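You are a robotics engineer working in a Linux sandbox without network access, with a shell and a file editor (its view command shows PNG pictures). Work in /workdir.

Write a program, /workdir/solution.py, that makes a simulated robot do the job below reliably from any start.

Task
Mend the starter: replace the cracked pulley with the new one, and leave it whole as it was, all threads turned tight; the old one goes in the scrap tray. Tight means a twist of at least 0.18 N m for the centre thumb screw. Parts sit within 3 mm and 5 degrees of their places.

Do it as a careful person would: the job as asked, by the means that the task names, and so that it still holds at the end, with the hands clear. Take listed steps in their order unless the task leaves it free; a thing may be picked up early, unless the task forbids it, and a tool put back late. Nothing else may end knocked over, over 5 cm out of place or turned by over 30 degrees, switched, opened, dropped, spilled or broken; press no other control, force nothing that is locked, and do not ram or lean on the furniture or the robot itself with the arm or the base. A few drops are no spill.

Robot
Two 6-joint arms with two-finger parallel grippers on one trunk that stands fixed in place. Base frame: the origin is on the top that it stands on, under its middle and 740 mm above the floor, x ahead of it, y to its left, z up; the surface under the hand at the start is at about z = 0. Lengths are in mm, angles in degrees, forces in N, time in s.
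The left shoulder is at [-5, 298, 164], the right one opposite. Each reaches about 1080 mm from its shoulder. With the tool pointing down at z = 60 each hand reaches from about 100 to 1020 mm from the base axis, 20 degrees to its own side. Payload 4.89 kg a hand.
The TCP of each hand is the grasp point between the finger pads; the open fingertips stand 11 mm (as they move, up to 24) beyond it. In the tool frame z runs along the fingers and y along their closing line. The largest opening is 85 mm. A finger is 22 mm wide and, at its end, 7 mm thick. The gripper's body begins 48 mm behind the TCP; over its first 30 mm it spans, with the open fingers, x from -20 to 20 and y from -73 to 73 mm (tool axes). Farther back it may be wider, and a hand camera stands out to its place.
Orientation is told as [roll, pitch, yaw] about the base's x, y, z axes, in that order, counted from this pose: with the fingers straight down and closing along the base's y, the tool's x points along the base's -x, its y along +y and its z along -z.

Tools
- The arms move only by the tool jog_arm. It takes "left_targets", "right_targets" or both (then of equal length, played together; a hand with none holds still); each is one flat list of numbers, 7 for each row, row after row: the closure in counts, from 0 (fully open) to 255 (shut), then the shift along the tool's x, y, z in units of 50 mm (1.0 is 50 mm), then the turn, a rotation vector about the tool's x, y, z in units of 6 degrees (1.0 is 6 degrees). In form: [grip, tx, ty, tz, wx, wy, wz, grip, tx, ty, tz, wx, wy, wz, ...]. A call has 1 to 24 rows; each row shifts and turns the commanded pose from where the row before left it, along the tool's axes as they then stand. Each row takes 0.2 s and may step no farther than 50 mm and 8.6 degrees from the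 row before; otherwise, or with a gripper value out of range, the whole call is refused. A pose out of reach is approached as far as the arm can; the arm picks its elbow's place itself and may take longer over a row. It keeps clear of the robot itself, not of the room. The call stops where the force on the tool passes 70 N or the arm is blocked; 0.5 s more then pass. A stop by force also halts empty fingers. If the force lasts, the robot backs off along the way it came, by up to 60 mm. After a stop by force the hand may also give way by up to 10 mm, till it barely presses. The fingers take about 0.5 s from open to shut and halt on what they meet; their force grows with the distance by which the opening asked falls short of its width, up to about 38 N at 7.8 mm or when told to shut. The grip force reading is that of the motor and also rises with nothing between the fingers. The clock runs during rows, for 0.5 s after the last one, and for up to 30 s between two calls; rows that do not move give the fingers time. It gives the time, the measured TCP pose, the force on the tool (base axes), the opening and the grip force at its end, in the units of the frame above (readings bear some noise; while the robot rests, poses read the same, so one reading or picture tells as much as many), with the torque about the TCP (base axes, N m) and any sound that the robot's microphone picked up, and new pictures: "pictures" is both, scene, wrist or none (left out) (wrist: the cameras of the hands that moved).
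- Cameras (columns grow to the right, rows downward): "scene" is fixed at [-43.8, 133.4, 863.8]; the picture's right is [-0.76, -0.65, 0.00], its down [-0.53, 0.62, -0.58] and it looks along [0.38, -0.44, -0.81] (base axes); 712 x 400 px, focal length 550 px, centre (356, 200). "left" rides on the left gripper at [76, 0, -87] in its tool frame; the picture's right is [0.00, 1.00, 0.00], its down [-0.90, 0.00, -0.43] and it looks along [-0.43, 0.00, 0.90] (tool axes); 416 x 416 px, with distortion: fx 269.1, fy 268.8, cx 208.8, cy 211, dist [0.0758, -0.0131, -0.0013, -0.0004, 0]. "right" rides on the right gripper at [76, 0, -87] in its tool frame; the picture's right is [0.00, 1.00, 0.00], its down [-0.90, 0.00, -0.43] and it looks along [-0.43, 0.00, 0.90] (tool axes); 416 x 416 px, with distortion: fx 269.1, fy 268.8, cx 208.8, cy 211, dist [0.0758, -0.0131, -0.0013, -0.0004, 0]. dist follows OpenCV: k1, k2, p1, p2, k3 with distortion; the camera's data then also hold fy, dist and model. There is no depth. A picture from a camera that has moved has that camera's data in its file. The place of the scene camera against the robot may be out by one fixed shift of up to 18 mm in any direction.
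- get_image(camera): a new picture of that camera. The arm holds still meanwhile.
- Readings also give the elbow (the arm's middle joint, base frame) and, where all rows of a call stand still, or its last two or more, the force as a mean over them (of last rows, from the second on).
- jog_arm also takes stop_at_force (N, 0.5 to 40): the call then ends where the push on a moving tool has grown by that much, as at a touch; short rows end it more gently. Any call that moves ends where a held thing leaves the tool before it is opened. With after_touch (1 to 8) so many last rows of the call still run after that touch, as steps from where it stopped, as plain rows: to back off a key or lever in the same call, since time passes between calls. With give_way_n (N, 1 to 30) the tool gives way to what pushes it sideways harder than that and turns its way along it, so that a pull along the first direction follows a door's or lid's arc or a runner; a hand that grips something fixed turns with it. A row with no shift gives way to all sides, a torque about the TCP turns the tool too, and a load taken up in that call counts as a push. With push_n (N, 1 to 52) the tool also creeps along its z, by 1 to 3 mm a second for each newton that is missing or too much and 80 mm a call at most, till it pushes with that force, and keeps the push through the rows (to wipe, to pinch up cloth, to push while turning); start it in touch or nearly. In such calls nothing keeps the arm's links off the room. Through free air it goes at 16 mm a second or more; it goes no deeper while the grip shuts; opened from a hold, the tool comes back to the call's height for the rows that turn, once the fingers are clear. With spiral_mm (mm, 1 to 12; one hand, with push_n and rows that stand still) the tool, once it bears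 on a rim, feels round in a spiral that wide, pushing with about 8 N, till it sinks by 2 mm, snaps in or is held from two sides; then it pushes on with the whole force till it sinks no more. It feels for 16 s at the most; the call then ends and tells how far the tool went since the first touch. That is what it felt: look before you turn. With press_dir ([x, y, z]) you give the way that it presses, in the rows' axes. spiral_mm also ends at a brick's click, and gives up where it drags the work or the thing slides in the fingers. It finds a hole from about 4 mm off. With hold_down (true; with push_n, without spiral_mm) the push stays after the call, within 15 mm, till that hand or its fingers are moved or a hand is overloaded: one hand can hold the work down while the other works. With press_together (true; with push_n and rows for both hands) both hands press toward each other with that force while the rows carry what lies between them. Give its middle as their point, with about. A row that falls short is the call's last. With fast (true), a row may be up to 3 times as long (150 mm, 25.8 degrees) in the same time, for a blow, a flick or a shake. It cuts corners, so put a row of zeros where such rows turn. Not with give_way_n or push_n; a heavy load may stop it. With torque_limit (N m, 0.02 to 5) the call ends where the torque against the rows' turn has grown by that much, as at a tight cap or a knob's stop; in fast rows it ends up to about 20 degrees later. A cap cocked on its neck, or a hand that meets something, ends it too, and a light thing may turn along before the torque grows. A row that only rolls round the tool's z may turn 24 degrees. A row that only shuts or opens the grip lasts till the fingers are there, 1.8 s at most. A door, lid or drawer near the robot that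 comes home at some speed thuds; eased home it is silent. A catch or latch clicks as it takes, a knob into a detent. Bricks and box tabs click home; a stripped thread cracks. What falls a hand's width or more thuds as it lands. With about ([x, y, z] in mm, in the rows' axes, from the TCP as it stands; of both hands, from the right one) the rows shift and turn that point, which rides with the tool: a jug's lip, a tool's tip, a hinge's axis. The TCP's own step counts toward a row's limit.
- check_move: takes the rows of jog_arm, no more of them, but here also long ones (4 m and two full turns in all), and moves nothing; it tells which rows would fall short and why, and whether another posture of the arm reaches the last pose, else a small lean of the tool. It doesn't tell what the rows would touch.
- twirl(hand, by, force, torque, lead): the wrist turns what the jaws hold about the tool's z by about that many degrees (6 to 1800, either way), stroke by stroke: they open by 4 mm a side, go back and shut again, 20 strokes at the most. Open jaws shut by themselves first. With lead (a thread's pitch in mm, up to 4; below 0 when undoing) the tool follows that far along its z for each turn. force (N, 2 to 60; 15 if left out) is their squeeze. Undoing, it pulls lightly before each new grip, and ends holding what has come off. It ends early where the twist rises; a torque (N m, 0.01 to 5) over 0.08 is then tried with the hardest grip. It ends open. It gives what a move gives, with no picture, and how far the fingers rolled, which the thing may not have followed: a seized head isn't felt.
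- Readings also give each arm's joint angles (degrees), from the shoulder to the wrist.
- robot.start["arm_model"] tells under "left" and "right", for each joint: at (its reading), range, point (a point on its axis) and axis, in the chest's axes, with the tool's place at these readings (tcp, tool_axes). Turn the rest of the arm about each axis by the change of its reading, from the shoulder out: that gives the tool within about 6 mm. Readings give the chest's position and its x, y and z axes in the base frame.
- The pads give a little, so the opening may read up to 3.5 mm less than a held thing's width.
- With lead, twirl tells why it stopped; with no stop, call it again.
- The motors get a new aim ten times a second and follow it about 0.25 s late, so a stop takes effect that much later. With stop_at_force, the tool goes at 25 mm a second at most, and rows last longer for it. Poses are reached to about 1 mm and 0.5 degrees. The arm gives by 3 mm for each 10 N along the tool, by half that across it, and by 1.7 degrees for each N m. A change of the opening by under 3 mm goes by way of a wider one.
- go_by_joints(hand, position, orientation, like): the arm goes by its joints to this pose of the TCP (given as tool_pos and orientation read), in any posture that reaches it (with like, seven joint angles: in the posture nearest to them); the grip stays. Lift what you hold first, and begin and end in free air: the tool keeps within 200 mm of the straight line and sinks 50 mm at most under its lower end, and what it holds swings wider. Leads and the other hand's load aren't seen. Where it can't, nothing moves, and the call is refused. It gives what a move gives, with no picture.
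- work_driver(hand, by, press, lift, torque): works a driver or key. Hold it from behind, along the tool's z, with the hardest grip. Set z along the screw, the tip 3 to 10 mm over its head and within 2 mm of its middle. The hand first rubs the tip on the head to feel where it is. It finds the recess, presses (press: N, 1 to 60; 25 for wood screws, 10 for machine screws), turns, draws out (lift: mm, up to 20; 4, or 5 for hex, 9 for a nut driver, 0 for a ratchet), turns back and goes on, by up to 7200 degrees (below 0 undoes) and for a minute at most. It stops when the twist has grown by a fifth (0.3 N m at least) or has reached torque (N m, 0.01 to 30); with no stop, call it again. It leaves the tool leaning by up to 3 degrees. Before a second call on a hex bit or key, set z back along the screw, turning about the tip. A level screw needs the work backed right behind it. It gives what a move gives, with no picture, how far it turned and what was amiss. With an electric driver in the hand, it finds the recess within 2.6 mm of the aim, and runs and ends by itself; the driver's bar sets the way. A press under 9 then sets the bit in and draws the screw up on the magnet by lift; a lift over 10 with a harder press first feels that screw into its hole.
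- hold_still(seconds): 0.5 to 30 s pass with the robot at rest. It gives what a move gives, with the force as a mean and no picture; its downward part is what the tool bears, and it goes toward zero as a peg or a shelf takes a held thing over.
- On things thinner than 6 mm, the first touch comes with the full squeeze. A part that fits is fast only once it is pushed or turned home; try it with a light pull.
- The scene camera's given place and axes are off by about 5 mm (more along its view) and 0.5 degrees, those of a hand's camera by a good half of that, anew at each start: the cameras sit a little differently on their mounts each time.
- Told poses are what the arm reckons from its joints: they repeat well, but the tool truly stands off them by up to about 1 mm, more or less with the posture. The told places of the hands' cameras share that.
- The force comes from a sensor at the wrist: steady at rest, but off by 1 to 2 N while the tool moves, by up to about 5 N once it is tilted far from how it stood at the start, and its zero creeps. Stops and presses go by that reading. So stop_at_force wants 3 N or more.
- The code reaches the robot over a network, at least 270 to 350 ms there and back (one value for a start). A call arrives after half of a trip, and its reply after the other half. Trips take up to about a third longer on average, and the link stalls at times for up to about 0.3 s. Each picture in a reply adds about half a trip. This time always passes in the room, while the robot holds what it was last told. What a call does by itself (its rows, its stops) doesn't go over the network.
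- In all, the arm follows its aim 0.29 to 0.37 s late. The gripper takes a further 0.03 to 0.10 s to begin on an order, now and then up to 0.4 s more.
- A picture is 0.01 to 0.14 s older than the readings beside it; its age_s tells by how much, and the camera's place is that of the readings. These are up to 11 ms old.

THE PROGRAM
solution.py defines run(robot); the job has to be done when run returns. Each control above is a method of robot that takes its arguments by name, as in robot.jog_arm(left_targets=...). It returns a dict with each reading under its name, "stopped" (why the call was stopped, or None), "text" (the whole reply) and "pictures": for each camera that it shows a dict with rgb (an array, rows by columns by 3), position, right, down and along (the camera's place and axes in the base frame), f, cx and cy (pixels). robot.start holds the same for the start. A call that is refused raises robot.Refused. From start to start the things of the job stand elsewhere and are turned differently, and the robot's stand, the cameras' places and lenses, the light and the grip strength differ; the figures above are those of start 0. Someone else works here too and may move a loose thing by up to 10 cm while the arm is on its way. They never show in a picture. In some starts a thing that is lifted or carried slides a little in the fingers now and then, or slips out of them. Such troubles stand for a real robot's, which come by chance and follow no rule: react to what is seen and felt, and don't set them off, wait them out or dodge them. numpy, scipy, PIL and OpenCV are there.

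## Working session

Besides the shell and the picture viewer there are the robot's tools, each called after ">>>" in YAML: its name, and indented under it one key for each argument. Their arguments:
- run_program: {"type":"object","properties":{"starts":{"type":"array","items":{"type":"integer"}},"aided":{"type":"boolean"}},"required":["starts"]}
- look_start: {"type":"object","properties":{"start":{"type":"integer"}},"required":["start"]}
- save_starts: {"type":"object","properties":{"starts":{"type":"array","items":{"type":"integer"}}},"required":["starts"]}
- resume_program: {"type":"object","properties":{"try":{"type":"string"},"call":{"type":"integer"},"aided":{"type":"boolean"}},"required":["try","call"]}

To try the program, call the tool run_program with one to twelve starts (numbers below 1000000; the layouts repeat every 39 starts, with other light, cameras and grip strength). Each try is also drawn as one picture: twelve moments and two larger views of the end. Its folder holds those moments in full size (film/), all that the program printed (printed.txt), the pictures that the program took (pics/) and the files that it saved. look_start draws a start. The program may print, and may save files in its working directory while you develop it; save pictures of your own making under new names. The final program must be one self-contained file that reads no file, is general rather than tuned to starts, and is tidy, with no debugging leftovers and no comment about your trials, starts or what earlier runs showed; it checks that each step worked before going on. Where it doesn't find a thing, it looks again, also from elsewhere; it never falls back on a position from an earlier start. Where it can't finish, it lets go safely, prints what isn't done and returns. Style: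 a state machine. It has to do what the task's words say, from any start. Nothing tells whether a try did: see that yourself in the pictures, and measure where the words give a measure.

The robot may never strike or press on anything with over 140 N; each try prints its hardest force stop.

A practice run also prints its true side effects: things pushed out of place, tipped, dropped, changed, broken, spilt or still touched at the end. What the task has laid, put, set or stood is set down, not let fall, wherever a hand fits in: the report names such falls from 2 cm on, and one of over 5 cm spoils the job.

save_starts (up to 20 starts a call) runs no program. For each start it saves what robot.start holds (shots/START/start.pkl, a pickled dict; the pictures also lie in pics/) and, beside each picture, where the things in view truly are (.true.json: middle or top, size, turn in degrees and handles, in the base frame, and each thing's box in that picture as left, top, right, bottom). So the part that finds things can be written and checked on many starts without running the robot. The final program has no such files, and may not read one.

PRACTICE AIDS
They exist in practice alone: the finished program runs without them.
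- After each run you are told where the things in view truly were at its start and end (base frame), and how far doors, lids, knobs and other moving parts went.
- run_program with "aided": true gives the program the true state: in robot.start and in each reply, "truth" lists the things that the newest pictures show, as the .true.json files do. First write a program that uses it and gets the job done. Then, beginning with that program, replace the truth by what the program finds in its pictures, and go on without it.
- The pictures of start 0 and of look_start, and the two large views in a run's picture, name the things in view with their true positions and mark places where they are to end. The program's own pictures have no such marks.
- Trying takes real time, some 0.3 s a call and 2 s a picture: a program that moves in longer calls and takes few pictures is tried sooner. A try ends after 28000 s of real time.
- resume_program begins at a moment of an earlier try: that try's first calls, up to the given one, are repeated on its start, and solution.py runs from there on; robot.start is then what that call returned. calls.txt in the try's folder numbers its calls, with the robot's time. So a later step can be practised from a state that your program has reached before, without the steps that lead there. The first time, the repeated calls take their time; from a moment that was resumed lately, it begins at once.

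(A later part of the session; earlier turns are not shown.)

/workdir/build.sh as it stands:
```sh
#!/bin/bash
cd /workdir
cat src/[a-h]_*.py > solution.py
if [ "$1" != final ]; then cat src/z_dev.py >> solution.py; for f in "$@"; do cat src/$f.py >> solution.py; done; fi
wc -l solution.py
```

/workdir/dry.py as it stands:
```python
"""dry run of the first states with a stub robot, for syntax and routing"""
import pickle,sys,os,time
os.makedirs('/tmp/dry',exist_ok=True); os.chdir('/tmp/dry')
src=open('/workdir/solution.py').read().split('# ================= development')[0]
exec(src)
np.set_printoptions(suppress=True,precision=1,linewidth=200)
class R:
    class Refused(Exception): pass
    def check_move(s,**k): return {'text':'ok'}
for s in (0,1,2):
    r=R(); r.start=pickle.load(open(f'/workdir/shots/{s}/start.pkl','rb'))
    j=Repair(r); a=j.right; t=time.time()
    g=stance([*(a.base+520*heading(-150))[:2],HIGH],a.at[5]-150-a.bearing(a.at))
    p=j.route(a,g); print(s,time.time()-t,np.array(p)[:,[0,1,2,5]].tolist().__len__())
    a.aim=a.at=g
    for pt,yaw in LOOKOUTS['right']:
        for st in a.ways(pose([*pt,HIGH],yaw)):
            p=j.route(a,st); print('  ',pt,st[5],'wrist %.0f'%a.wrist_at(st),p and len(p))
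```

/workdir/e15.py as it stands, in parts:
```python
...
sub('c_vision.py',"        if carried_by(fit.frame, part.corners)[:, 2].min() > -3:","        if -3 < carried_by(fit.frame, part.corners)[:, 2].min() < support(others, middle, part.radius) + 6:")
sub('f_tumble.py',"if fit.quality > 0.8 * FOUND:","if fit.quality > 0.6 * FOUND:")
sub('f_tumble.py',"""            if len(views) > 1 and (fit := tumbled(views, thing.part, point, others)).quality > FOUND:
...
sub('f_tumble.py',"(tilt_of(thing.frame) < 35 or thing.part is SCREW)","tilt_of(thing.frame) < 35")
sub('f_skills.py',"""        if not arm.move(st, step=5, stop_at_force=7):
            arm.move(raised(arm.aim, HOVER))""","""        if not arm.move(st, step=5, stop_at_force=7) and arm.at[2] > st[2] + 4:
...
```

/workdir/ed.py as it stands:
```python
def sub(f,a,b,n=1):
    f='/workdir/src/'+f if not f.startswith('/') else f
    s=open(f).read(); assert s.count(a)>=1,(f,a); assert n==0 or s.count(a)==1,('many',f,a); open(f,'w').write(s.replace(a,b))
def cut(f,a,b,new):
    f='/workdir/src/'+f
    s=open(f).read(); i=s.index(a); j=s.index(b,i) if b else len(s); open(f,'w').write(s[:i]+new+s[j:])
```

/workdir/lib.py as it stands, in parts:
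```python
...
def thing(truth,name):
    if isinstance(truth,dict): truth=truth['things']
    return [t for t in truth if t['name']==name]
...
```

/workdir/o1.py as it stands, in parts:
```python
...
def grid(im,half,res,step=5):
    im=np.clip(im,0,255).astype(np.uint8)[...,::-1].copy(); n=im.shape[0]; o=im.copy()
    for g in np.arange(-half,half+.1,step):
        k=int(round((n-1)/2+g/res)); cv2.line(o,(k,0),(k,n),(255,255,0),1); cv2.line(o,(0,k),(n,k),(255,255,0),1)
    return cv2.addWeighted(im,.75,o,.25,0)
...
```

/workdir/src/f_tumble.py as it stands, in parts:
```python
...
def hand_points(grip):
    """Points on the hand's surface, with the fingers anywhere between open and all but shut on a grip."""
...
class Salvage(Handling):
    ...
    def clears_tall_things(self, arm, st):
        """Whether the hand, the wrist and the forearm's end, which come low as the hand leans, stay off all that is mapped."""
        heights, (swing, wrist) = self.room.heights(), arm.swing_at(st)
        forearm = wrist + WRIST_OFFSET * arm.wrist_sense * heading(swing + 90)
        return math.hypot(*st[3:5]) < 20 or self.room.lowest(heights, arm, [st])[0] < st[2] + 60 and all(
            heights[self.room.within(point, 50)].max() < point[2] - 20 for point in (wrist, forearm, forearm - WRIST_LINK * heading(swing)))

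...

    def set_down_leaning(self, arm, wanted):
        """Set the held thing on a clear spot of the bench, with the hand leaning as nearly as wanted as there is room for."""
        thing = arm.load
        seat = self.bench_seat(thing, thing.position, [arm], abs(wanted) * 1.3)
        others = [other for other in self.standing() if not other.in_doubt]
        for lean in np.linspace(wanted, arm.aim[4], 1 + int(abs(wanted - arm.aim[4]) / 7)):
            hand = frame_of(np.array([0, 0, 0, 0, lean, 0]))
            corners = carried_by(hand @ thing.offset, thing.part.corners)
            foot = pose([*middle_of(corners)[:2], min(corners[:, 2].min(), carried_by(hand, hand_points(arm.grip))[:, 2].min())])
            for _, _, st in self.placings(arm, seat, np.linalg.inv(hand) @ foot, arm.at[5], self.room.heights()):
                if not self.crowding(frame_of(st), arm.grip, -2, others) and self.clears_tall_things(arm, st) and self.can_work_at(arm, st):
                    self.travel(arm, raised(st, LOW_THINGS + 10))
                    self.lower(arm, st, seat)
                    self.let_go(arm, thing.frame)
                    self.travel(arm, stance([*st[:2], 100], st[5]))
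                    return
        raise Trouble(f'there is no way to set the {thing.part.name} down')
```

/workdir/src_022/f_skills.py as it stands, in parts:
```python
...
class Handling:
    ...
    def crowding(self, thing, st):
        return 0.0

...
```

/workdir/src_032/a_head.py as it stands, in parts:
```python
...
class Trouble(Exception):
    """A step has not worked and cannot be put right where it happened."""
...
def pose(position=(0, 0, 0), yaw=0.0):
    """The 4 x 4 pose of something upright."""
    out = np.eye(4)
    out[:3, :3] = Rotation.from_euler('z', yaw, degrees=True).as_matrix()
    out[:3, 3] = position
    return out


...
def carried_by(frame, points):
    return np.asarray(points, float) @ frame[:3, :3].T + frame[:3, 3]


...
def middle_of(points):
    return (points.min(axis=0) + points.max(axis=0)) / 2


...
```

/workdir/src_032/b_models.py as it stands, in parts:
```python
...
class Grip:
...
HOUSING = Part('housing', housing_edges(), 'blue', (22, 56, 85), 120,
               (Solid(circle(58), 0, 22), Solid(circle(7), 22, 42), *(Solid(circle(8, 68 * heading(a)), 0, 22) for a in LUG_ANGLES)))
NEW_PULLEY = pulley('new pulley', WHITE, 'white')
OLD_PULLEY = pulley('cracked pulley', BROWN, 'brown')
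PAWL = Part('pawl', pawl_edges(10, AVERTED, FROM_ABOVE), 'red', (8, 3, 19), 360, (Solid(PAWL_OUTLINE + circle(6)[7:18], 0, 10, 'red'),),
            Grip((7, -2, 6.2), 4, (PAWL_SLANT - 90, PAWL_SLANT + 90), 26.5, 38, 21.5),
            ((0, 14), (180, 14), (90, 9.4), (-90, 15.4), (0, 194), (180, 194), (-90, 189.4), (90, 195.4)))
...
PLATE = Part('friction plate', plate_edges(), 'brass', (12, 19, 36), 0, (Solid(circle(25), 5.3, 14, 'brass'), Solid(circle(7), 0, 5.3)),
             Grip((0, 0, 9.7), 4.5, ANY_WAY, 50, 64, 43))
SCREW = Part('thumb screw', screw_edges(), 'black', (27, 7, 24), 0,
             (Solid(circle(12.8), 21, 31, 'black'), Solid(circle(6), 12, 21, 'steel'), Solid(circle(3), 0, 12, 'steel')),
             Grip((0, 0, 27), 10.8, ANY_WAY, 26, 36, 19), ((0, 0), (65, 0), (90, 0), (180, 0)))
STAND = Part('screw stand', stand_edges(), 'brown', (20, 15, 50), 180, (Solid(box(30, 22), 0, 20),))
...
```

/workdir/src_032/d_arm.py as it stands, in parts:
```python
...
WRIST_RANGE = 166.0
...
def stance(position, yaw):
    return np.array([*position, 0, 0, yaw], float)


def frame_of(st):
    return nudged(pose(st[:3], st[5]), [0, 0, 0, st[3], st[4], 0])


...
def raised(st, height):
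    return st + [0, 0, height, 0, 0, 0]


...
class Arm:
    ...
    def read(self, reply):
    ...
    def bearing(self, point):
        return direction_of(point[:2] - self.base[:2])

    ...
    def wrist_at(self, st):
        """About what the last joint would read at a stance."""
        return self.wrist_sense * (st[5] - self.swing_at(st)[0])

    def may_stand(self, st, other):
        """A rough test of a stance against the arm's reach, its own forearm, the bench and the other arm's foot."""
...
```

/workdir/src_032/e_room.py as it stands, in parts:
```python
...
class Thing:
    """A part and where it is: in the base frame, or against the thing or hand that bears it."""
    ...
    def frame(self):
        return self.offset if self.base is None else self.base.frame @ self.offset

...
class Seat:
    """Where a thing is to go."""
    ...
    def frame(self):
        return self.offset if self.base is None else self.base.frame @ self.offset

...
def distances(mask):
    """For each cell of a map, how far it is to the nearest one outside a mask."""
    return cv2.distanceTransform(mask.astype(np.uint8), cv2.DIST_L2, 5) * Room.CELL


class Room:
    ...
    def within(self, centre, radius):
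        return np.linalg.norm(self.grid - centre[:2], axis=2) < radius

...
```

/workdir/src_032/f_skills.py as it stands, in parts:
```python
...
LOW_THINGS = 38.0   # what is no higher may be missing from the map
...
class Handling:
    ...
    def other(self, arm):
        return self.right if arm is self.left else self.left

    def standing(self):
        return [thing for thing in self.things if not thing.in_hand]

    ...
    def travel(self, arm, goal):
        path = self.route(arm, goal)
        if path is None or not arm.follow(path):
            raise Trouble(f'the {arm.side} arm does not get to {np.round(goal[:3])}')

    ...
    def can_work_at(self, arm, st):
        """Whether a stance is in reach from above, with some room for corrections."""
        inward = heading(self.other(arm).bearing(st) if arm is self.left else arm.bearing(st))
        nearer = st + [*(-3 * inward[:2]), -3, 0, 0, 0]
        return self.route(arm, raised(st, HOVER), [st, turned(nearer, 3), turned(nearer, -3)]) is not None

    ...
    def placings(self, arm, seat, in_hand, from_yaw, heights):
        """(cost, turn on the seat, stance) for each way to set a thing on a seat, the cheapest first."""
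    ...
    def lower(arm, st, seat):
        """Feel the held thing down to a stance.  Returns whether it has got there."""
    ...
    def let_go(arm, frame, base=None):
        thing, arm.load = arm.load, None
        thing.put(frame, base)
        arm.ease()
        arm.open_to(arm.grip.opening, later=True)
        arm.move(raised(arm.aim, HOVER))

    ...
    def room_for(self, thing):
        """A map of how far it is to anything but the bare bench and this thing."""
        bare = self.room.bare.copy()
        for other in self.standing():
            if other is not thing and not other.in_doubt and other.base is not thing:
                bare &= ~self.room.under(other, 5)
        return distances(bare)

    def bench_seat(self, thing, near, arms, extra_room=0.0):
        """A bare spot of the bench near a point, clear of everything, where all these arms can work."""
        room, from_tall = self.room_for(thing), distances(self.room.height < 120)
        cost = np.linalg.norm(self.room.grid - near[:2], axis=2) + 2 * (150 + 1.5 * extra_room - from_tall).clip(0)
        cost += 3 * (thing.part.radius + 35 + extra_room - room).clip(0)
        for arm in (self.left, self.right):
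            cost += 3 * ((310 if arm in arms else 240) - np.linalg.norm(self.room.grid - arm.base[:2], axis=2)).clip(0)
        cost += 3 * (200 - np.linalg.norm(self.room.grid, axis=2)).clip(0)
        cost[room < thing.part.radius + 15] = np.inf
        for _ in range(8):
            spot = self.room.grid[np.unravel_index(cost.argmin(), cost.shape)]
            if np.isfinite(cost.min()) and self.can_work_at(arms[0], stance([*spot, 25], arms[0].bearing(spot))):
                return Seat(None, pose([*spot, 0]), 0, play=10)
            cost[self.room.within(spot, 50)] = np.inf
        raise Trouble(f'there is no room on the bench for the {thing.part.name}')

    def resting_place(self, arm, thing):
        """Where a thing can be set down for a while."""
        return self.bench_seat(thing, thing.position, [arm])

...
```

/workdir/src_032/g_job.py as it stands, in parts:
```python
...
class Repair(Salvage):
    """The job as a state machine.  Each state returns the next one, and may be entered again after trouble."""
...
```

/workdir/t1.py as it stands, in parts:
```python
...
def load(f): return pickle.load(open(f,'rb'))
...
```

```bash
cd /workdir; cp -r src src_033; python s.py 033 48; python s.py 033 61 | cut -c1-150
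```

```text
== start48 t=671 chk 6 last give_up
    173 induced drop of thumb screw u 0.08 [ 220.4 -406.3 102.2 0. -0.1 -139. ]
    177 T:stow_screw the thumb screw slipped out of the fingers
    236 rest q0.83 tilt 65 ERR [-0.2 1.7 0. ] T64
    236 ready False tilt 65
    236   loc thumb_screw v17 q0.42 [ 337.4 -278.3 10.5] tilt 83 ERR [-1.6 4.7 1.5] {[339, -283, 9], T64}
    250 picked w 25.9/25.6 lean -15 -> 50 in hand [ 0.3 -0. 5.7]
    268 set down [ 445.9 -33.7 84.1 0.2 42.7 -135.1]
    292 rest q0.84 tilt 65 ERR [-0.6 -0.2 -0.3] T64
    292 ready False tilt 65
    292   loc thumb_screw v21 q0.54 [459.5 -20.7 9.3] tilt 58 ERR [-0.5 0.3 0.3] {[460, -21, 9], T64}
    311 picked w 25.9/25.6 lean 0 -> 65 in hand [-0.2 0. 6.8]
    323 set down [ 461.5 -37.8 82. 0.1 43.3 -134.9]
    340 rest q0.78 tilt 65 ERR [-0.9 -0.3 0. ] T64
    340 ready False tilt 65
    340   loc thumb_screw v24 q0.51 [467.8 -30.8 8.5] tilt 62 ERR [-0.2 0.2 -0.5] {[468, -31, 9], T64}
    356 picked w 25.9/25.6 lean 15 -> -35 in hand [-0.5 -0. 6.1]
    368 set down [443.2 -32. 85. 0. -34.9 45.2]
    393 rest q0.72 tilt 65 ERR [-1. -0.7 0.1] T64
    393 ready False tilt 65
    393   loc thumb_screw v28 q0.48 [451.8 -21.5 8.4] tilt 63 ERR [-0.2 -0.5 -0.6] {[452, -21, 9], T64}
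    405 T:right_fallen the fingers met something on their way down
    423 rest q0.73 tilt 65 ERR [-1.2 -0. -0. ] T64
    423 ready False tilt 65
    423   loc thumb_screw v32 q0.49 [452.1 -21.1 8.8] tilt 62 ERR [-0.9 0.9 -0.2] {[453, -22, 9], T64}
    436 T:right_fallen the fingers met something on their way down
    455 rest q0.76 tilt 65 ERR [-1.5 -0.4 -0. ] T64
    455 ready False tilt 65
    455   loc thumb_screw v36 q0.44 [449.9 -18.7 9.6] tilt 57 ERR [-1.1 0.3 0.6] {[451, -19, 9], T64}
    469 picked w 25.6/25.6 lean 30 -> 67 in hand [-0.2 -0. 5.8]
    480 set down [ 464.2 -36. 76.9 -0.2 44.8 -135.2]
    497 rest q0.75 tilt 65 ERR [-1.1 -0.2 -0.1] T65
    497 ready False tilt 65
    497   loc thumb_screw v39 q0.51 [466.2 -29.6 8. ] tilt 64 ERR [ 1.2 0.4 -1. ] {[465, -30, 9], T65}
    508 T:right_fallen the fingers met something on their way down
    523 rest q0.88 tilt 65 ERR [-0.6 -0.7 -0.1] T65
    523 ready False tilt 65
    523   loc thumb_screw v42 q0.47 [464.3 -28.7 7.9] tilt 66 ERR [ 0.3 -0.7 -1.1] {[464, -28, 9], T65}
    539 picked w 25.6/25.6 lean 15 -> -35 in hand [-0.3 -0. 5.8]
    551 set down [442.4 -31.9 85.2 -0.1 -34.9 45.1]
    577 rest q0.74 tilt 65 ERR [-1.6 -0.5 0.2] T64
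    577 ready False tilt 65
    577   loc thumb_screw v46 q0.51 [452.2 -23. 8.6] tilt 61 ERR [-0.8 -0. -0.4] {[453, -23, 9], T64}
    592 picked w 25.9/25.6 lean 0 -> -35 in hand [7.1 0. 5.7]
    604 set down [434.1 -35.7 79.1 0.1 -35. 45.1]
    629 rest q0.72 tilt 65 ERR [-1.3 -0.4 0.1] T64
    629 ready False tilt 65
    629   loc thumb_screw v50 q0.49 [439.3 -29.1 7.9] tilt 64 ERR [-0.7 -0.1 -1.1] {[440, -29, 9], T64}
    644 T:right_fallen the fingers met something on their way down
    665 rest q0.84 tilt 65 ERR [-1.1 0.1 -0.2] T64
    665 ready False tilt 65
    665   loc thumb_screw v54 q0.50 [440.6 -29.7 9.4] tilt 59 ERR [-0.4 0.3 0.4] {[441, -30, 9], T64}
== start61 t=2044 chk 531 last scrap_pulley
    169 induced drop of thumb screw u 0.29 [ 238.5 -366.4 101.6 0.1 -0. -147.9]
    174 T:stow_screw the thumb screw slipped out of the fingers
    236 rest q0.71 tilt 65 ERR [ 0.6 -1.3 0.3] T64
    236 ready False tilt 65
    236   loc thumb_screw v17 q0.51 [ 262.6 -258.5 9.2] tilt 69 ERR [ 0.6 -0.5 0.2] {[262, -258, 9], T64}
    251 picked w 25.6/25.6 lean -15 -> 50 in hand [6.9 0. 4.9]
    263 set down [ 235.6 -135.4 88.6 -0.1 50.1 0.1]
    290 rest q1.00 tilt 0 ERR [ 0.8 -0.3 -1. ] T0
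    290 ready True tilt 0 1.00/0.50 1.00/0.50 1.00/0.50 1.00/0.50
    290   loc thumb_screw v21 q0.36 [ 222.4 -141.4 33.7] tilt 145 ERR [ 0.4 -6.4 17.7] {[222, -135, 16], T0}
    331 induced drop of friction plate u 1.00 [ 280.2 -130.8 74.4 0.1 0. -194.7]
    336 T:remove_plate the friction plate slipped out of the fingers
    391 ready True tilt 0 0.87/0.50 0.91/0.50 0.87/0.51 0.90/0.51
    391   loc friction_plate v33 q0.66 [ 279.6 -128.3 7.7] tilt 0 ERR [0.6 0.7 0.7] {[279, -129, 7], T0}
    423 induced drop of cracked pulley u 0.18 [ 210.6 -372.1 92. 0. 0. -164.4]
    427 T:remove_pulley the cracked pulley slipped out of the fingers
    467 ready False tilt 19
    467   loc cracked_pulley v43 q0.58 [ 201.3 -327.3 30.8] tilt 19 ERR [2.3 0.7 0.8] {[199, -328, 30], T18}
    481 picked w 56.4/56.7 lean -15 -> 4 in hand [6.8 0. 0.3]
    490 right_fallen lower over 6.3
    492 set down [185. -99.1 88.2 0.1 4.5 -89.8]
    512 ready True tilt 0 1.00/0.55 0.90/0.54 0.90/0.55 1.00/0.55
    512   loc cracked_pulley v47 q0.75 [ 184.6 -106.1 17.1] tilt 0 ERR [ 0.6 -0.1 1.1] {[184, -106, 16], T0}
    535 T:fit_pulley the new pulley slipped out of the fingers
    575 ready True tilt 0 1.00/0.55 1.00/0.50 1.00/0.54 1.00/0.54
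    575   loc new_pulley v57 q0.51 [ 118.2 -213.9 19.2] tilt 0 ERR [-1.8 -0.9 3.2] {[120, -213, 16], T0}
    604 pawl turn 74 lean -12 [ 170.9 -100. 50.2 0. -12. -194.5]
    618 induced drop of pawl u 0.42 [ 183. -229.4 81.2 -0.1 -12.1 -194.8]
    623 T:fit_pawls the pawl slipped out of the fingers
    672 rest q0.62 tilt 90 ERR [0.1 0.1 1.1] T90
    672 ready False tilt 90
    672   loc pawl v69 q0.53 [ 265.7 -221.2 5.7] tilt 95 ERR [ 0.7 -0.2 0.7] {[265, -221, 5], T90}
    687 picked w 28.0/28.5 lean -0 -> 67 in hand [7. 0. 5.4]
    720 set down [ 197.5 -217.6 72.3 -0.1 44.6 15.2]
    748 rest q0.77 tilt 0 ERR [ 0.2 -0.1 0.4] T0
    748 ready True tilt 0 1.00/0.67 1.00/0.62 1.00/0.68 1.00/0.67
    748   loc pawl v73 q0.47 [ 193.8 -216.9 4.8] tilt 15 ERR [ 0.8 0.1 -0.2] {[193, -217, 5], T0}
    748 pawl turn 74 lean -12 [ 196.9 -215. 28.2 0. -12. -154.4]
    776 fit_pawls wiggle
    796 induced drop of pawl u 0.62 [ 221.7 -305.8 81. -0. -0.2 -194.1]
    801 T:fit_pawls the pawl slipped out of the fingers
    847 rest q0.76 tilt 180 ERR [ 1. -0. 0.3] T180
    847 ready False tilt 180
    847   loc pawl v85 q0.48 [ 130.6 -294.6 5.7] tilt 78 ERR [ 0.6 -0.6 0.7] {[130, -294, 5], T180}
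    861 picked w 26.5/26.9 lean 0 -> 67 in hand [-0.6 0. 4.7]
    897 set down [ 181.8 -233.1 69.7 -0. 44.6 29.8]
    917 rest q0.77 tilt 180 ERR [ 0.5 -0.6 0.3] T180
    917 ready False tilt 180
    917   loc pawl v89 q0.43 [ 168.7 -242.8 5.6] tilt 150 ERR [ 0.7 -0.8 0.6] {[168, -242, 5], T180}
    931 picked w 26.5/26.9 lean -0 -> 67 in hand [0.1 0. 4.6]
    967 set down [ 182.4 -233.1 69.6 -0.2 44.6 29.9]
    987 rest q0.74 tilt 180 ERR [0.1 0.1 0.5] T180
    987 ready False tilt 180
    987   loc pawl v93 q0.45 [ 169. -242.5 5.8] tilt 26 ERR [1. 0.5 0.8] {[168, -243, 5], T180}
    1002 picked w 26.5/26.9 lean -30 -> 60 in hand [-7.5 0. 2.1]
    1037 set down [ 188. -229.5 69.4 -0. 45.3 30. ]
    1057 rest q0.81 tilt 0 ERR [-0.1 0.1 0.4] T0
    1057 ready True tilt 0 1.00/0.67 1.00/0.70 1.00/0.63 1.00/0.68
    1057   loc pawl v97 q0.46 [ 182.6 -235.3 5.6] tilt 27 ERR [-0.4 -0.3 0.6] {[183, -235, 5], T0}
    1057 fit_pawls norec housing
    1057 fit_pawls norec new pulley
    1057 fit_pawls norec pawl
    1083 T:fit_pawls the pawl slipped out of the fingers
    1123 rest q0.77 tilt 180 ERR [0.2 0.1 0.4] T180
    1123 ready False tilt 180
    1123   loc pawl v108 q0.46 [ 163.3 -271.5 6. ] tilt 149 ERR [0.3 0.5 1. ] {[163, -272, 5], T180}
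    1137 picked w 26.5/26.9 lean 0 -> 67 in hand [0.1 0. 4.5]
    1171 set down [ 182.7 -232.8 69.5 -0. 44.4 30. ]
    1191 rest q0.77 tilt 180 ERR [1. 0. 0.4] T180
```

```bash
cd /workdir; cat t10.py; grep -n -E "chk|spot|NOTE set|NOTE picked" runs/033_start48/log.txt | cut -c1-200 | head -30;  grep -E "chk" runs/033_start61/log.txt | sed -e 's/^ *[0-9.]* *//' -e 's/row [0-9]*//g' -e 's/[0-9.]\+/N/g' | sort | uniq -c | sort -rn | head -5
```

```text
exec(''.join(open(f'/workdir/src/{f}.py').read() for f in ('a_head','b_models','c_vision','d_arm','e_room','f_skills','f_tumble','g_job')))
import pickle,glob,sys
np.set_printoptions(suppress=True,precision=0,linewidth=200)
class R:
    start=pickle.load(open(glob.glob('/workdir/shots/*/start.pkl')[0],'rb'))
for run in ('031_start42','031_start60','031_start46','031_start56','031_start39'):
    job=Repair(R); job.room.bare,job.room.height=pickle.load(open(f'runs/{run}/room.pkl','rb'))
    d=pickle.load(open(f'runs/{run}/v010.pkl','rb')); P={p.name:p for p in (HOUSING,NEW_PULLEY,OLD_PULLEY,STAND,PLATE,PAWL,SCREW)}
    job.things=[Thing(P[n],f) for n,f in d['things'] if n!='thumb screw']; job.can_work_at=lambda *a:True; arm=job.left
    near=job.things[0].position+[20,100,0]; th=Thing(SCREW,pose(near))
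    for wanted in (0,50,67,-35):
        seat=job.bench_seat(th,near,[arm],abs(wanted)*1.3); g=Grip((0,0,0),0,(),26,36,19)
        sts=[np.array([*seat.frame[:2,3],35,0,wanted,y]) for y in range(-270,120,15)]
        a=[s for s in sts if arm.may_stand(s,job.right) and abs(arm.wrist_at(s))<WRIST_RANGE]; b=[s for s in a if job.clears_tall_things(arm,s)]; c=[s for s in b if not job.crowding(frame_of(s),g,-2,job.things)]
        print(run,wanted,seat.frame[:2,3],len(a),len(b),len(c),np.array([s[5] for s in c]))
    print('  old touch', job.clears_tall_things(arm,np.array([239,-245,39,0,52,0.])))
21:  34.7       chk left hand would fall short: row 4, 5, 6 (row 4: the arm would meet the other arm; short by 13.0 mm and 12.0 degrees; no clear post
22:  34.7       chk left hand would fall short: row 11 (row 11: the arm would meet the other arm; short by 4.0 mm and 0.0 degrees; no clear posture re
29:  43.5       chk left hand would fall short: row 5 (row 5: the arm would meet the other arm; short by 6.0 mm and 6.0 degrees; no clear posture reac
30:  43.5       chk left hand would fall short: row 7 (row 7: the arm would meet the other arm; short by 5.0 mm and 0.0 degrees; no clear posture reac
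31:  43.5       chk left hand would fall short: row 11 (row 11: the arm would meet the other arm; short by 5.0 mm and 0.0 degrees; no clear posture re
46:  63.1       chk left hand would fall short: row 12, 13, 14, 15, 16, 17, 18, 19, 20, 21 (row 12: the arm would meet the other arm; short by 0.0 mm 
123: 250.2   NOTE picked w 25.9/25.6 lean -15 -> 50 in hand [ 0.3 -0.   5.7]
124: 250.2   spot thumb screw [455. -25.   0.]
131: 267.5   NOTE set down [ 445.9  -33.7   84.1    0.2   42.7 -135.1]
155: 311.2   NOTE picked w 25.9/25.6 lean 0 -> 65 in hand [-0.2  0.   6.8]
156: 311.2   spot thumb screw [470. -30.   0.]
162: 322.9   NOTE set down [ 461.5  -37.8   82.     0.1   43.3 -134.9]
183: 356.2   NOTE picked w 25.9/25.6 lean 15 -> -35 in hand [-0.5 -0.   6.1]
184: 356.2   spot thumb screw [450. -25.   0.]
190: 367.7   NOTE set down [443.2 -32.   85.    0.  -34.9  45.2]
254: 469.4   NOTE picked w 25.6/25.6 lean 30 -> 67 in hand [-0.2 -0.   5.8]
255: 469.4   spot thumb screw [470. -30.   0.]
261: 479.9   NOTE set down [ 464.2  -36.    76.9   -0.2   44.8 -135.2]
300: 539.0   NOTE picked w 25.6/25.6 lean 15 -> -35 in hand [-0.3 -0.   5.8]
301: 539.0   spot thumb screw [450. -25.   0.]
307: 551.1   NOTE set down [442.4 -31.9  85.2  -0.1 -34.9  45.1]
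331: 592.2   NOTE picked w 25.9/25.6 lean 0 -> -35 in hand [7.1 0.  5.7]
332: 592.2   spot thumb screw [445. -25.   0.]
338: 603.6   NOTE set down [434.1 -35.7  79.1   0.1 -35.   45.1]
     39 chk left hand would fall short: , N, N, N, N, N (: the arm would meet the other arm; short by N mm and N degrees
     37 chk left hand would fall short: , N, N, N, N, N, N (: the arm would meet the other arm; short by N mm and N deg
     30 chk left hand would fall short: , N, N, N, N, N, N (: the arm would meet the other arm; short by N mm and N degr
     29 chk left hand would fall short: , N, N, N, N, N, N, N, N, N, N (: the arm would meet the other arm; short by N
     23 chk left hand would fall short: , N, N, N, N, N, N, N (: the arm would meet the other arm; short by N mm and N
```

```bash
cd /workdir; python - <<'E'
from ed import sub, cut
cut('f_skills.py',"    def bench_seat(self","    def resting_place",'''    def bench_seats(self, thing, near, arms, extra_room=0.0):
        """Yield bare spots of the bench near a point, clear of everything, where all these arms can work."""
        room, from_tall = self.room_for(thing), distances(self.room.height < 120)
        cost = np.linalg.norm(self.room.grid - near[:2], axis=2) + 2 * (150 + 1.5 * extra_room - from_tall).clip(0)
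        cost += 3 * (thing.part.radius + 35 + extra_room - room).clip(0)
        for arm in (self.left, self.right):
            cost += 3 * ((310 if arm in arms else 240) - np.linalg.norm(self.room.grid - arm.base[:2], axis=2)).clip(0)
        cost += 3 * (200 - np.linalg.norm(self.room.grid, axis=2)).clip(0)
        cost[room < thing.part.radius + 15] = np.inf
        for _ in range(8):
            spot = self.room.grid[np.unravel_index(cost.argmin(), cost.shape)]
            if np.isfinite(cost.min()) and self.can_work_at(arms[0], stance([*spot, 25], arms[0].bearing(spot))):
                yield Seat(None, pose([*spot, 0]), 0, play=10)
            cost[self.room.within(spot, 50)] = np.inf

    def bench_seat(self, thing, near, arms):
        for seat in self.bench_seats(thing, near, arms):
            return seat
        raise Trouble(f'there is no room on the bench for the {thing.part.name}')

''')
E
cat > t11.py <<'E'
exec(''.join(open(f'/workdir/src/{f}.py').read() for f in ('a_head','b_models','c_vision','d_arm','e_room','f_skills','f_tumble','g_job')))
import pickle,glob,sys
np.set_printoptions(suppress=True,precision=0,linewidth=200)
class R:
    start=pickle.load(open(glob.glob('/workdir/shots/*/start.pkl')[0],'rb'))
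for run,near in (('033_start48',(339,-283,0)),('033_start48',(460,-21,0)),('033_start61',(168,-242,0)),('033_start80',(260,-300,0)),('033_start45',(300,-250,0))):
    job=Repair(R); job.room.bare,job.room.height=pickle.load(open(f'runs/{run}/room.pkl','rb'))
    d=pickle.load(open(f'runs/{run}/v009.pkl','rb')); P={p.name:p for p in (HOUSING,NEW_PULLEY,OLD_PULLEY,STAND,PLATE,PAWL,SCREW)}
    job.things=[Thing(P[n],f) for n,f in d['things'] if n!='thumb screw']; job.can_work_at=lambda *a:True; arm=job.left
    near=np.array(near,float); th=Thing(SCREW,pose(near)); print(run,near)
    for seat in job.bench_seats(th,near,[arm],65):
        out=[]
        for wanted in (43,50,60,67):
            g=Grip((0,0,0),0,(),26,36,19)
            sts=[np.array([*seat.frame[:2,3],35,0,wanted,y]) for y in range(-270,120,15)]
            a=[s for s in sts if arm.may_stand(s,job.right) and abs(arm.wrist_at(s))<WRIST_RANGE]; b=[s for s in a if job.clears_tall_things(arm,s)]; c=[s for s in b if not job.crowding(frame_of(s),g,-2,job.things)]
            out.append('%d: %d/%d/%d %s'%(wanted,len(a),len(b),len(c),np.array([s[5] for s in c])[[0,-1]] if c else ''))
        print('   ',seat.frame[:2,3],' | '.join(out))
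E
python t11.py
```

```text
033_start48 [ 339. -283.    0.]
    [455. -25.] 43: 21/1/1 [-135. -135.] | 50: 16/0/0  | 60: 10/0/0  | 67: 10/0/0 
    [ 245. -100.] 43: 23/11/11 [-210.   30.] | 50: 18/7/7 [-180.   15.] | 60: 10/2/2 [-120. -105.] | 67: 10/2/2 [-120. -105.]
    [ 220. -245.] 43: 22/11/11 [-225.   45.] | 50: 17/7/7 [-210.  -90.] | 60: 10/3/3 [-135. -105.] | 67: 9/2/2 [-120. -105.]
    [ 295. -105.] 43: 22/6/6 [-195. -120.] | 50: 16/2/2 [-135. -120.] | 60: 10/1/1 [-120. -120.] | 67: 10/1/1 [-120. -120.]
    [ 260. -290.] 43: 23/10/10 [-225.   60.] | 50: 17/7/7 [-210.   60.] | 60: 7/3/1 [-135. -135.] | 67: 4/1/0 
    [495. -55.] 43: 21/1/1 [-150. -150.] | 50: 16/0/0  | 60: 10/0/0  | 67: 10/0/0 
    [430. -70.] 43: 22/1/1 [-150. -150.] | 50: 17/0/0  | 60: 10/0/0  | 67: 10/0/0 
    [450.  25.] 43: 21/1/1 [-120. -120.] | 50: 16/0/0  | 60: 11/0/0  | 67: 9/0/0 
033_start48 [460. -21.   0.]
    [455. -25.] 43: 21/1/1 [-135. -135.] | 50: 16/0/0  | 60: 10/0/0  | 67: 10/0/0 
    [450.  25.] 43: 21/1/1 [-120. -120.] | 50: 16/0/0  | 60: 11/0/0  | 67: 9/0/0 
    [495. -55.] 43: 21/1/1 [-150. -150.] | 50: 16/0/0  | 60: 10/0/0  | 67: 10/0/0 
    [455.  75.] 43: 21/2/2 [-120. -105.] | 50: 16/1/1 [-120. -120.] | 60: 11/0/0  | 67: 10/0/0 
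    [430. -70.] 43: 22/1/1 [-150. -150.] | 50: 17/0/0  | 60: 10/0/0  | 67: 10/0/0 
    [500.   0.] 43: 21/2/2 [-150. -135.] | 50: 16/0/0  | 60: 11/0/0  | 67: 9/0/0 
    [405. -25.] 43: 21/2/2 [-135. -120.] | 50: 17/1/1 [-120. -120.] | 60: 10/0/0  | 67: 10/0/0 
    [540. -80.] 43: 21/2/2 [-195. -180.] | 50: 16/1/1 [-165. -165.] | 60: 10/0/0  | 67: 9/0/0 
033_start61 [ 168. -242.    0.]
    [ 225. -140.] 43: 23/13/13 [-195.   30.] | 50: 17/8/8 [-195.   30.] | 60: 11/5/5 [-135.   15.] | 67: 9/3/3 [-120.    0.]
    [ 205. -225.] 43: 22/13/13 [-225.   30.] | 50: 17/8/8 [-210.   15.] | 60: 10/3/3 [-135. -105.] | 67: 10/3/3 [-135. -105.]
    [ 175. -150.] 43: 22/14/14 [-225.    0.] | 50: 18/8/8 [-150.   15.] | 60: 10/5/5 [-135.    0.] | 67: 10/5/4 [-120.    0.]
    [ 185. -100.] 43: 23/15/15 [-210.    0.] | 50: 17/11/11 [-210.    0.] | 60: 11/7/7 [-135.    0.] | 67: 10/6/4 [-105.    0.]
    [ 265. -110.] 43: 23/12/12 [-180.   30.] | 50: 17/5/5 [-180.    0.] | 60: 10/2/2 [-120. -105.] | 67: 10/2/2 [-120. -105.]
    [ 180. -270.] 43: 22/13/13 [-225.   45.] | 50: 16/8/8 [-210.   15.] | 60: 10/4/4 [-135.  -90.] | 67: 10/4/3 [-135. -105.]
    [ 315. -110.] 43: 22/6/6 [-180. -105.] | 50: 17/2/2 [-135. -120.] | 60: 10/1/1 [-120. -120.] | 67: 10/1/1 [-120. -120.]
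    [ 230. -270.] 43: 22/11/11 [-225.   45.] | 50: 16/6/6 [-210. -105.] | 60: 10/3/3 [-135. -105.] | 67: 7/2/1 [-120. -120.]
033_start80 [ 260. -300.    0.]
    [ 190. -625.] 43: 3/3/3 [-240.   90.] | 50: 3/1/1 [-225. -225.] | 60: 0/0/0  | 67: 0/0/0 
    [ 250. -125.] 43: 23/9/9 [-180.   30.] | 50: 18/8/8 [-180.   30.] | 60: 10/2/2 [-120. -105.] | 67: 10/2/2 [-120. -105.]
    [ 300. -110.] 43: 22/6/6 [-180. -105.] | 50: 16/2/2 [-135. -120.] | 60: 10/1/1 [-120. -120.] | 67: 10/1/1 [-120. -120.]
    [ 160. -120.] 43: 22/14/14 [-225.    0.] | 50: 18/9/9 [-150.    0.] | 60: 10/8/8 [-135.    0.] | 67: 10/5/3 [-135.    0.]
    [ 210. -675.] 43: 0/0/0  | 50: 0/0/0  | 60: 0/0/0  | 67: 0/0/0 
    [445. -55.] 43: 21/3/3 [-150. -120.] | 50: 16/1/1 [-120. -120.] | 60: 10/0/0  | 67: 10/0/0 
    [ 225. -285.] 43: 22/12/12 [-225.   60.] | 50: 16/6/6 [-210. -105.] | 60: 8/3/3 [-135. -105.] | 67: 6/2/0 
    [ 240. -615.] 43: 4/2/2 [-240. -225.] | 50: 3/1/1 [-225. -225.] | 60: 0/0/0  | 67: 0/0/0 
033_start45 [ 300. -250.    0.]
    [ 300. -240.] 43: 23/16/16 [-225.   60.] | 50: 17/9/9 [-210.   30.] | 60: 10/3/2 [-120. -105.] | 67: 9/3/0 
    [ 250. -240.] 43: 23/17/17 [-225.   60.] | 50: 17/11/11 [-210.   15.] | 60: 10/6/6 [-135.    0.] | 67: 9/5/4 [-120.    0.]
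    [ 175. -210.] 43: 22/19/19 [-225.   45.] | 50: 16/13/13 [-210.   15.] | 60: 10/10/10 [-135.    0.] | 67: 10/10/10 [-135.    0.]
    [ 260. -555.] 43: 6/5/5 [-225.   90.] | 50: 4/3/3 [-210.   75.] | 60: 0/0/0  | 67: 0/0/0 
    [ 125. -190.] 43: 23/13/13 [-240.   90.] | 50: 17/10/10 [-120.   15.] | 60: 10/8/8 [-105.    0.] | 67: 10/8/8 [-105.    0.]
    [ 165. -160.] 43: 22/15/15 [-225.   15.] | 50: 17/11/11 [-135.   15.] | 60: 10/10/10 [-135.    0.] | 67: 10/10/9 [-135.  -15.]
    [ 170. -105.] 43: 23/15/15 [-225.    0.] | 50: 17/9/9 [-135.  -15.] | 60: 11/9/9 [-135.  -15.] | 67: 10/9/7 [-135.  -45.]
    [ 260. -605.] 43: 4/4/4 [-225.   90.] | 50: 2/1/1 [75. 75.] | 60: 0/0/0  | 67: 0/0/0 
```

```bash
cd /workdir; python - <<'E'
from ed import sub, cut
cut('f_tumble.py',"    def set_down_leaning(self",None,'''    def set_down_leaning(self, arm, wanted):
        """Set the held thing on a clear spot of the bench, with the hand leaning as nearly as wanted as there is room for."""
        thing, heights = arm.load, self.room.heights()
        seats = list(self.bench_seats(thing, thing.position, [arm], abs(wanted) * 1.3))
        others = [other for other in self.standing() if not other.in_doubt]
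        for lean, seat in product(np.linspace(wanted, arm.aim[4], 1 + int(abs(wanted - arm.aim[4]) / 7)), seats):
            hand = frame_of(np.array([0, 0, 0, 0, lean, 0]))
            corners = carried_by(hand @ thing.offset, thing.part.corners)
            foot = pose([*middle_of(corners)[:2], min(corners[:, 2].min(), carried_by(hand, hand_points(arm.grip))[:, 2].min())])
            clear = (st for _, _, st in self.placings(arm, seat, np.linalg.inv(hand) @ foot, arm.at[5], heights)
                     if not self.crowding(frame_of(st), arm.grip, -2, others) and self.clears_tall_things(arm, st))
            for st in islice(clear, 4):
                if self.can_work_at(arm, st):
                    self.travel(arm, raised(st, LOW_THINGS + 10))
                    self.lower(arm, st, seat)
                    self.let_go(arm, thing.frame)
                    self.travel(arm, stance([*st[:2], 100], st[5]))
                    return
        raise Trouble(f'there is no way to set the {thing.part.name} down')


''')
E
tail -c 300 src_033/f_tumble.py | cat -A | tail -4; python s.py 033 80 45 92 67 | grep -v -E "loc |rest q" | cut -c1-150
```

```text
                    return$
        raise Trouble(f'there is no way to set the {thing.part.name} down')$
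$
$
== start45 t=1516 chk 154 last scrap_pulley
    161 stow_screw wiggle
    176 induced drop of friction plate u 0.64 [ 412.4 -202.8 78.8 -0.1 -0. 57.3]
    181 T:remove_plate the friction plate slipped out of the fingers
    220 ready False tilt 180
    235 picked w 48.4/50.0 lean -15 -> 67 in hand [-6.8 0. 2.6]
    256 T:right_fallen the friction plate slipped out of the fingers
    295 ready False tilt 180
    309 picked w 49.6/49.7 lean 0 -> 67 in hand [ 0.3 -0. 3.2]
    324 set down [ 236.3 -234.8 76.7 0.2 66.7 0. ]
    352 ready False tilt 180
    366 picked w 49.6/49.6 lean -30 -> 60 in hand [-7.6 0. 2.2]
    398 set down [ 222.6 -230.2 72.8 0.2 59.9 0.2]
    426 ready False tilt 92
    439 picked w 48.4/49.6 lean -30 -> 60 in hand [-0.5 0. 6.4]
    476 set down [ 204.6 -241.7 66.8 -0.1 52.5 -90.1]
    498 ready False tilt 180
    512 picked w 48.7/49.8 lean -15 -> 67 in hand [-7.2 -0. 2.2]
    529 set down [ 230.3 -230.7 71.9 -0.1 59.5 0. ]
    558 ready False tilt 0
    572 picked w 49.6/49.8 lean 15 -> 15 in hand [-0.4 -0. 5.7]
    583 set down [ 147.3 -199.5 70.7 -0.1 14.9 -120.1]
    604 ready True tilt 0 0.95/0.58 0.95/0.58 0.90/0.58 0.95/0.58
    621 induced drop of cracked pulley u 0.70 [ 361. -155.4 86.9 -0.1 -0.1 42.6]
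    624 T:remove_pulley the cracked pulley slipped out of the fingers
    663 ready False tilt 0
    676 picked w 56.8/57.0 lean -0 -> 0 in hand [0.5 0. 2.3]
    687 set down [379.8 -60.8 82.9 -0.1 -0. 29.9]
    714 ready True tilt 0 0.96/0.56 1.00/0.57 1.00/0.57 0.91/0.58
    729 induced drop of new pulley u 0.68 [ 303.3 -296.9 91.7 0.1 0.1 -132.2]
    734 T:fit_pulley the new pulley slipped out of the fingers
    774 ready False tilt 19
    787 picked w 56.3/57.0 lean -15 -> 4 in hand [ 7. -0. 2.3]
    798 set down [ 264. -179.5 81.7 -0.2 4.3 -75.1]
    819 ready True tilt 0 1.00/0.56 1.00/0.55 1.00/0.57 1.00/0.56
    864 induced drop of pawl u 0.64 [ 323.6 -251.2 81.3 0. 0.1 -9.7]
    869 T:fit_pawls the pawl slipped out of the fingers
    922 ready False tilt 90
    936 picked w 26.4/26.8 lean 0 -> 67 in hand [-0.1 0. 5.9]
    949 set down [ 260.3 -202.1 64.5 0.2 66.9 -105. ]
    972 ready True tilt 0 1.00/0.67 1.00/0.63 1.00/0.67 1.00/0.67
    1005 fit_pawls wiggle
    1024 induced drop of pawl u 0.40 [ 373.1 -187.1 78.2 0.1 0.1 -185.9]
    1028 T:fit_pawls the pawl slipped out of the fingers
    1081 ready False tilt 90
    1101 picked w 26.4/26.8 lean 0 -> 67 in hand [-0.4 0. 5.9]
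    1117 set down [ 265.1 -183.1 64.2 0. 66.9 -90.1]
    1139 ready True tilt 0 1.00/0.67 1.00/0.63 1.00/0.63 1.00/0.68 1.00/0.62
    1139 fit_pawls norec housing
    1139 fit_pawls norec new pulley
    1139 fit_pawls norec pawl
    1197 fit_plate err friction plate ERR [ 0.2 -1.9] z0.0 yaw 0.0 tilt 0
== start67 t=1014 chk 0 last scrap_pulley
    155 induced drop of thumb screw u 0.89 [ 383.4 -150.3 89.5 -0.1 -0.2 -171.2]
    160 T:stow_screw the thumb screw slipped out of the fingers
    237 ready False tilt 0
    252 picked w 25.7/25.5 lean 0 -> 0 in hand [0.4 0. 5.3]
    263 set down [ 309.7 -164.9 89.7 -0.1 -0.2 -60. ]
    284 ready True tilt 0 1.00/0.50 0.38/0.26 1.00/0.50 0.97/0.50 1.00/0.50
    329 slide friction q0.62 [ 0.5 -0.1 -0.4] tilt 0.2 ERR [0.  1.2] z-0.1 yaw 0.0 tilt 0
    377 induced drop of new pulley u 0.88 [ 297.9 -293.3 91.1 -0.1 0.1 89.6]
    382 T:fit_pulley the new pulley slipped out of the fingers
    424 ready False tilt 21
    438 picked w 55.9/57.0 lean 15 -> -6 in hand [-6.9 0. 2. ]
    449 set down [ 144.8 -169.2 83.6 0.2 -5.8 89.9]
    472 ready True tilt 0 1.00/0.57 1.00/0.58 1.00/0.57 1.00/0.58
    575 induced drop of friction plate u 0.11 [370.1 -54.6 76.1 0. 0. -14.9]
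    579 T:fit_plate the friction plate slipped out of the fingers
    632 ready True tilt 0 0.92/0.58 0.99/0.58 0.95/0.58 0.92/0.58
    632 fit_pawls norec housing
    632 fit_pawls norec new pulley
    632 fit_pawls norec pawl
    675 induced drop of thumb screw u 0.45 [ 360.1 -211.6 97. -0.2 0.1 30. ]
    680 T:start_screw the thumb screw slipped out of the fingers
    748 ready False tilt 0
    763 picked w 25.7/25.6 lean -0 -> 0 in hand [-0.2 0. 5.5]
    773 set down [ 355.4 -195. 89.5 -0.2 -0.1 59.8]
    792 ready True tilt 0 0.75/0.50 0.30/0.50 0.60/0.50 0.38/0.50 0.25/0.35
    792 fit_plate norec housing
    792 fit_plate norec friction plate
    934 0.25 [0.08, 0.1, 0.16, 0.15, 0.19, 0.24, 0.26] wound 2202
    1000 slide cracked q0.58 [-0.2  0.2  0.1] tilt 0.5 ERR [-0.2 -0.1] z1.1 yaw 0.0 tilt 0
    1004 slide cracked q0.59 [-0.2 -0.1  0.2] tilt 0.8 ERR [ 0.2 -0.2] z0.7 yaw -0.1 tilt 0
== start80 t=1420 chk 17 last scrap_pulley
    179 induced drop of thumb screw u 0.83 [ 277.2 -264.8 90.3 -0.1 0. -140.6]
    183 T:stow_screw the thumb screw slipped out of the fingers
    248 ready False tilt 180
    267 picked w 26.0/25.6 lean -30 -> 60 in hand [-6.6 -0. 2.1]
    281 set down [ 247.7 -127. 67. 0.2 59.8 -105. ]
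    303 ready False tilt 65
    323 picked w 25.6/25.6 lean -15 -> 50 in hand [-0.1 0. 5.9]
    331 T:right_fallen the thumb screw slipped out of the fingers
    392 ready False tilt 65
    408 picked w 25.6/25.6 lean 15 -> -35 in hand [0.4 0. 5.7]
    420 set down [ 240.1 -112.6 85.5 -0.2 -35. -15. ]
    448 ready False tilt 65
    462 picked w 25.6/25.6 lean -0 -> 65 in hand [-0.7 -0. 6.5]
    477 set down [ 245.9 -130.6 77.8 0.2 64.8 -104.8]
    500 ready True tilt 0 1.00/0.50 1.00/0.50 0.97/0.50 0.97/0.50
    526 stow_screw wiggle
    550 slide friction q0.73 [ 1.5  0.  -0.5] tilt 0.5 ERR [-1.1 -0.7] z-0.6 yaw 0.0 tilt 0
    605 induced drop of new pulley u 0.14 [ 171.7 -231.9 85.8 -0. -0. -175.4]
    609 T:fit_pulley the new pulley slipped out of the fingers
    643 ready True tilt 0 1.00/0.58 1.00/0.57 1.00/0.58 1.00/0.58
    700 pawl turn 74 lean -12 [ 160.7 -94.2 50.2 0. -12. -196.1]
    714 induced drop of pawl u 0.96 [ 199.4 -398.7 83.8 -0.1 -11.8 -195.9]
    718 T:fit_pawls the pawl slipped out of the fingers
    764 ready False tilt 0
    779 picked w 26.4/26.9 lean 0 -> 0 in hand [0.1 0. 2.7]
    789 set down [ 200.6 -223.6 71.6 -0. -0.1 -120. ]
    810 ready True tilt 0 1.00/0.65 1.00/0.68 1.00/0.63 1.00/0.68
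    810 fit_pawls norec housing
    810 fit_pawls norec new pulley
    810 fit_pawls norec pawl
    816 pawl turn 74 lean -12 [ 201.7 -222.3 28.2 -0. -12. -120.9]
    833 T:fit_pawls the fingers did not close on the pawl
    890 ready False tilt 0
    904 picked w 26.4/26.9 lean -0 -> 0 in hand [-0.2 0. 3.9]
    915 set down [ 170.8 -204.1 70.8 -0.3 -0. 45.2]
    933 ready True tilt 0 1.00/0.67 1.00/0.63 1.00/0.62 1.00/0.68
    933 fit_pawls norec housing
    933 fit_pawls norec new pulley
    933 fit_pawls norec pawl
    942 pawl turn 74 lean -12 [ 172.8 -202.4 28.2 -0. -12. -134.4]
    973 fit_pawls wiggle
    1017 induced drop of thumb screw u 0.98 [ 216.1 -418.8 103.2 0.1 -0.1 -194.9]
    1022 T:start_screw the thumb screw slipped out of the fingers
    1226 0.24 [0.05, 0.07, 0.09, 0.11, 0.14, 0.16, 0.19, 0.23] wound 2202
    1283 induced drop of cracked pulley u 0.16 [ 231.7 -171.9 100.5 -0. 0. -90. ]
    1287 T:scrap_pulley the cracked pulley slipped out of the fingers
    1341 ready False tilt 0
== start92 t=1111 chk 0 last scrap_pulley
    170 induced drop of friction plate u 0.19 [ 336.9 -314.3 81.3 0.1 0.1 30.3]
    174 T:remove_plate the friction plate slipped out of the fingers
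    212 ready False tilt 0
    226 picked w 49.6/49.8 lean -0 -> -0 in hand [0.4 0. 5.6]
    236 set down [ 319.7 -225.2 72.1 -0.1 0. 30.1]
    254 ready True tilt 0 0.88/0.51 0.88/0.51 0.91/0.49 0.92/0.49
    270 induced drop of cracked pulley u 0.95 [ 357.2 -81.7 83.9 -0.2 -0.1 -135.1]
    275 T:remove_pulley the cracked pulley slipped out of the fingers
    322 ready True tilt 0 0.94/0.54 1.00/0.51 0.98/0.45 0.90/0.52
    386 induced drop of pawl u 0.23 [ 333. -127. 76.6 0. 0.2 -192.6]
    390 T:fit_pawls the pawl slipped out of the fingers
    439 ready False tilt 0
    453 picked w 12.0/12.1 lean 0 -> 0 in hand [-0.5 0. 4. ]
    463 set down [471.7 -66.5 70.6 0. -0.1 -14.8]
    484 ready True tilt 0 1.00/0.75 1.00/0.67 1.00/0.68 1.00/0.71
    548 induced drop of friction plate u 0.43 [ 317.7 -280.7 82.3 -0.1 -0.1 -205.8]
    552 T:fit_plate the friction plate slipped out of the fingers
    603 ready False tilt 0
    618 picked w 49.1/49.9 lean -0 -> 0 in hand [ 0.1 -0. 6.2]
    628 set down [ 300.2 -215.5 70.8 0.2 0. -90.3]
    648 ready True tilt 0 0.94/0.49 0.96/0.50 0.84/0.51 0.94/0.53
    648 fit_pawls err pawl ERR [ 1.8 -0.7] z0.0 yaw 7.5 tilt 0
    648 T:fit_pawls the pawl does not sit right
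    712 induced drop of thumb screw u 0.22 [ 379. -216.2 92.9 0. -0.1 -15.1]
    716 T:start_screw the thumb screw slipped out of the fingers
    792 ready False tilt 180
    807 picked w 26.0/25.6 lean -30 -> 60 in hand [-7.1 0. 1.4]
    820 set down [ 253.3 -187.9 68. -0. 60.1 -75.2]
    841 ready False tilt 65
    856 picked w 26.0/25.6 lean -15 -> 50 in hand [ 0.3 -0. 5.7]
    869 set down [ 238.6 -155.9 82.2 0. 50.2 15. ]
    896 ready True tilt 0 1.00/0.50 1.00/0.50 1.00/0.50 1.00/0.50
    896 fit_plate norec housing
    896 fit_plate norec friction plate
    1038 0.25 [0.08, 0.11, 0.13, 0.14, 0.19, 0.18, 0.2, 0.16, 0.25] wound 2217
    1109 scrap_pulley err cracked pulley ERR [0.1 1.6] z0.0 yaw 0.1 tilt 0
```

```bash
cd /workdir; ./build.sh y_drop; python -c "
import ast;ast.parse(open('solution.py').read())"; timeout 300 python dry.py 2>&1 | tail -5
```

```text
1919 solution.py
   (340, -600) 59.999999999999986 wrist -116 8
   (380, -400) 89.99999999999999 wrist -111 10
   (300, -190) 130.0 wrist -110 12
   (480, -650) 89.99999999999999 wrist -135 3
   (470, -200) 130.0 wrist -119 11
```

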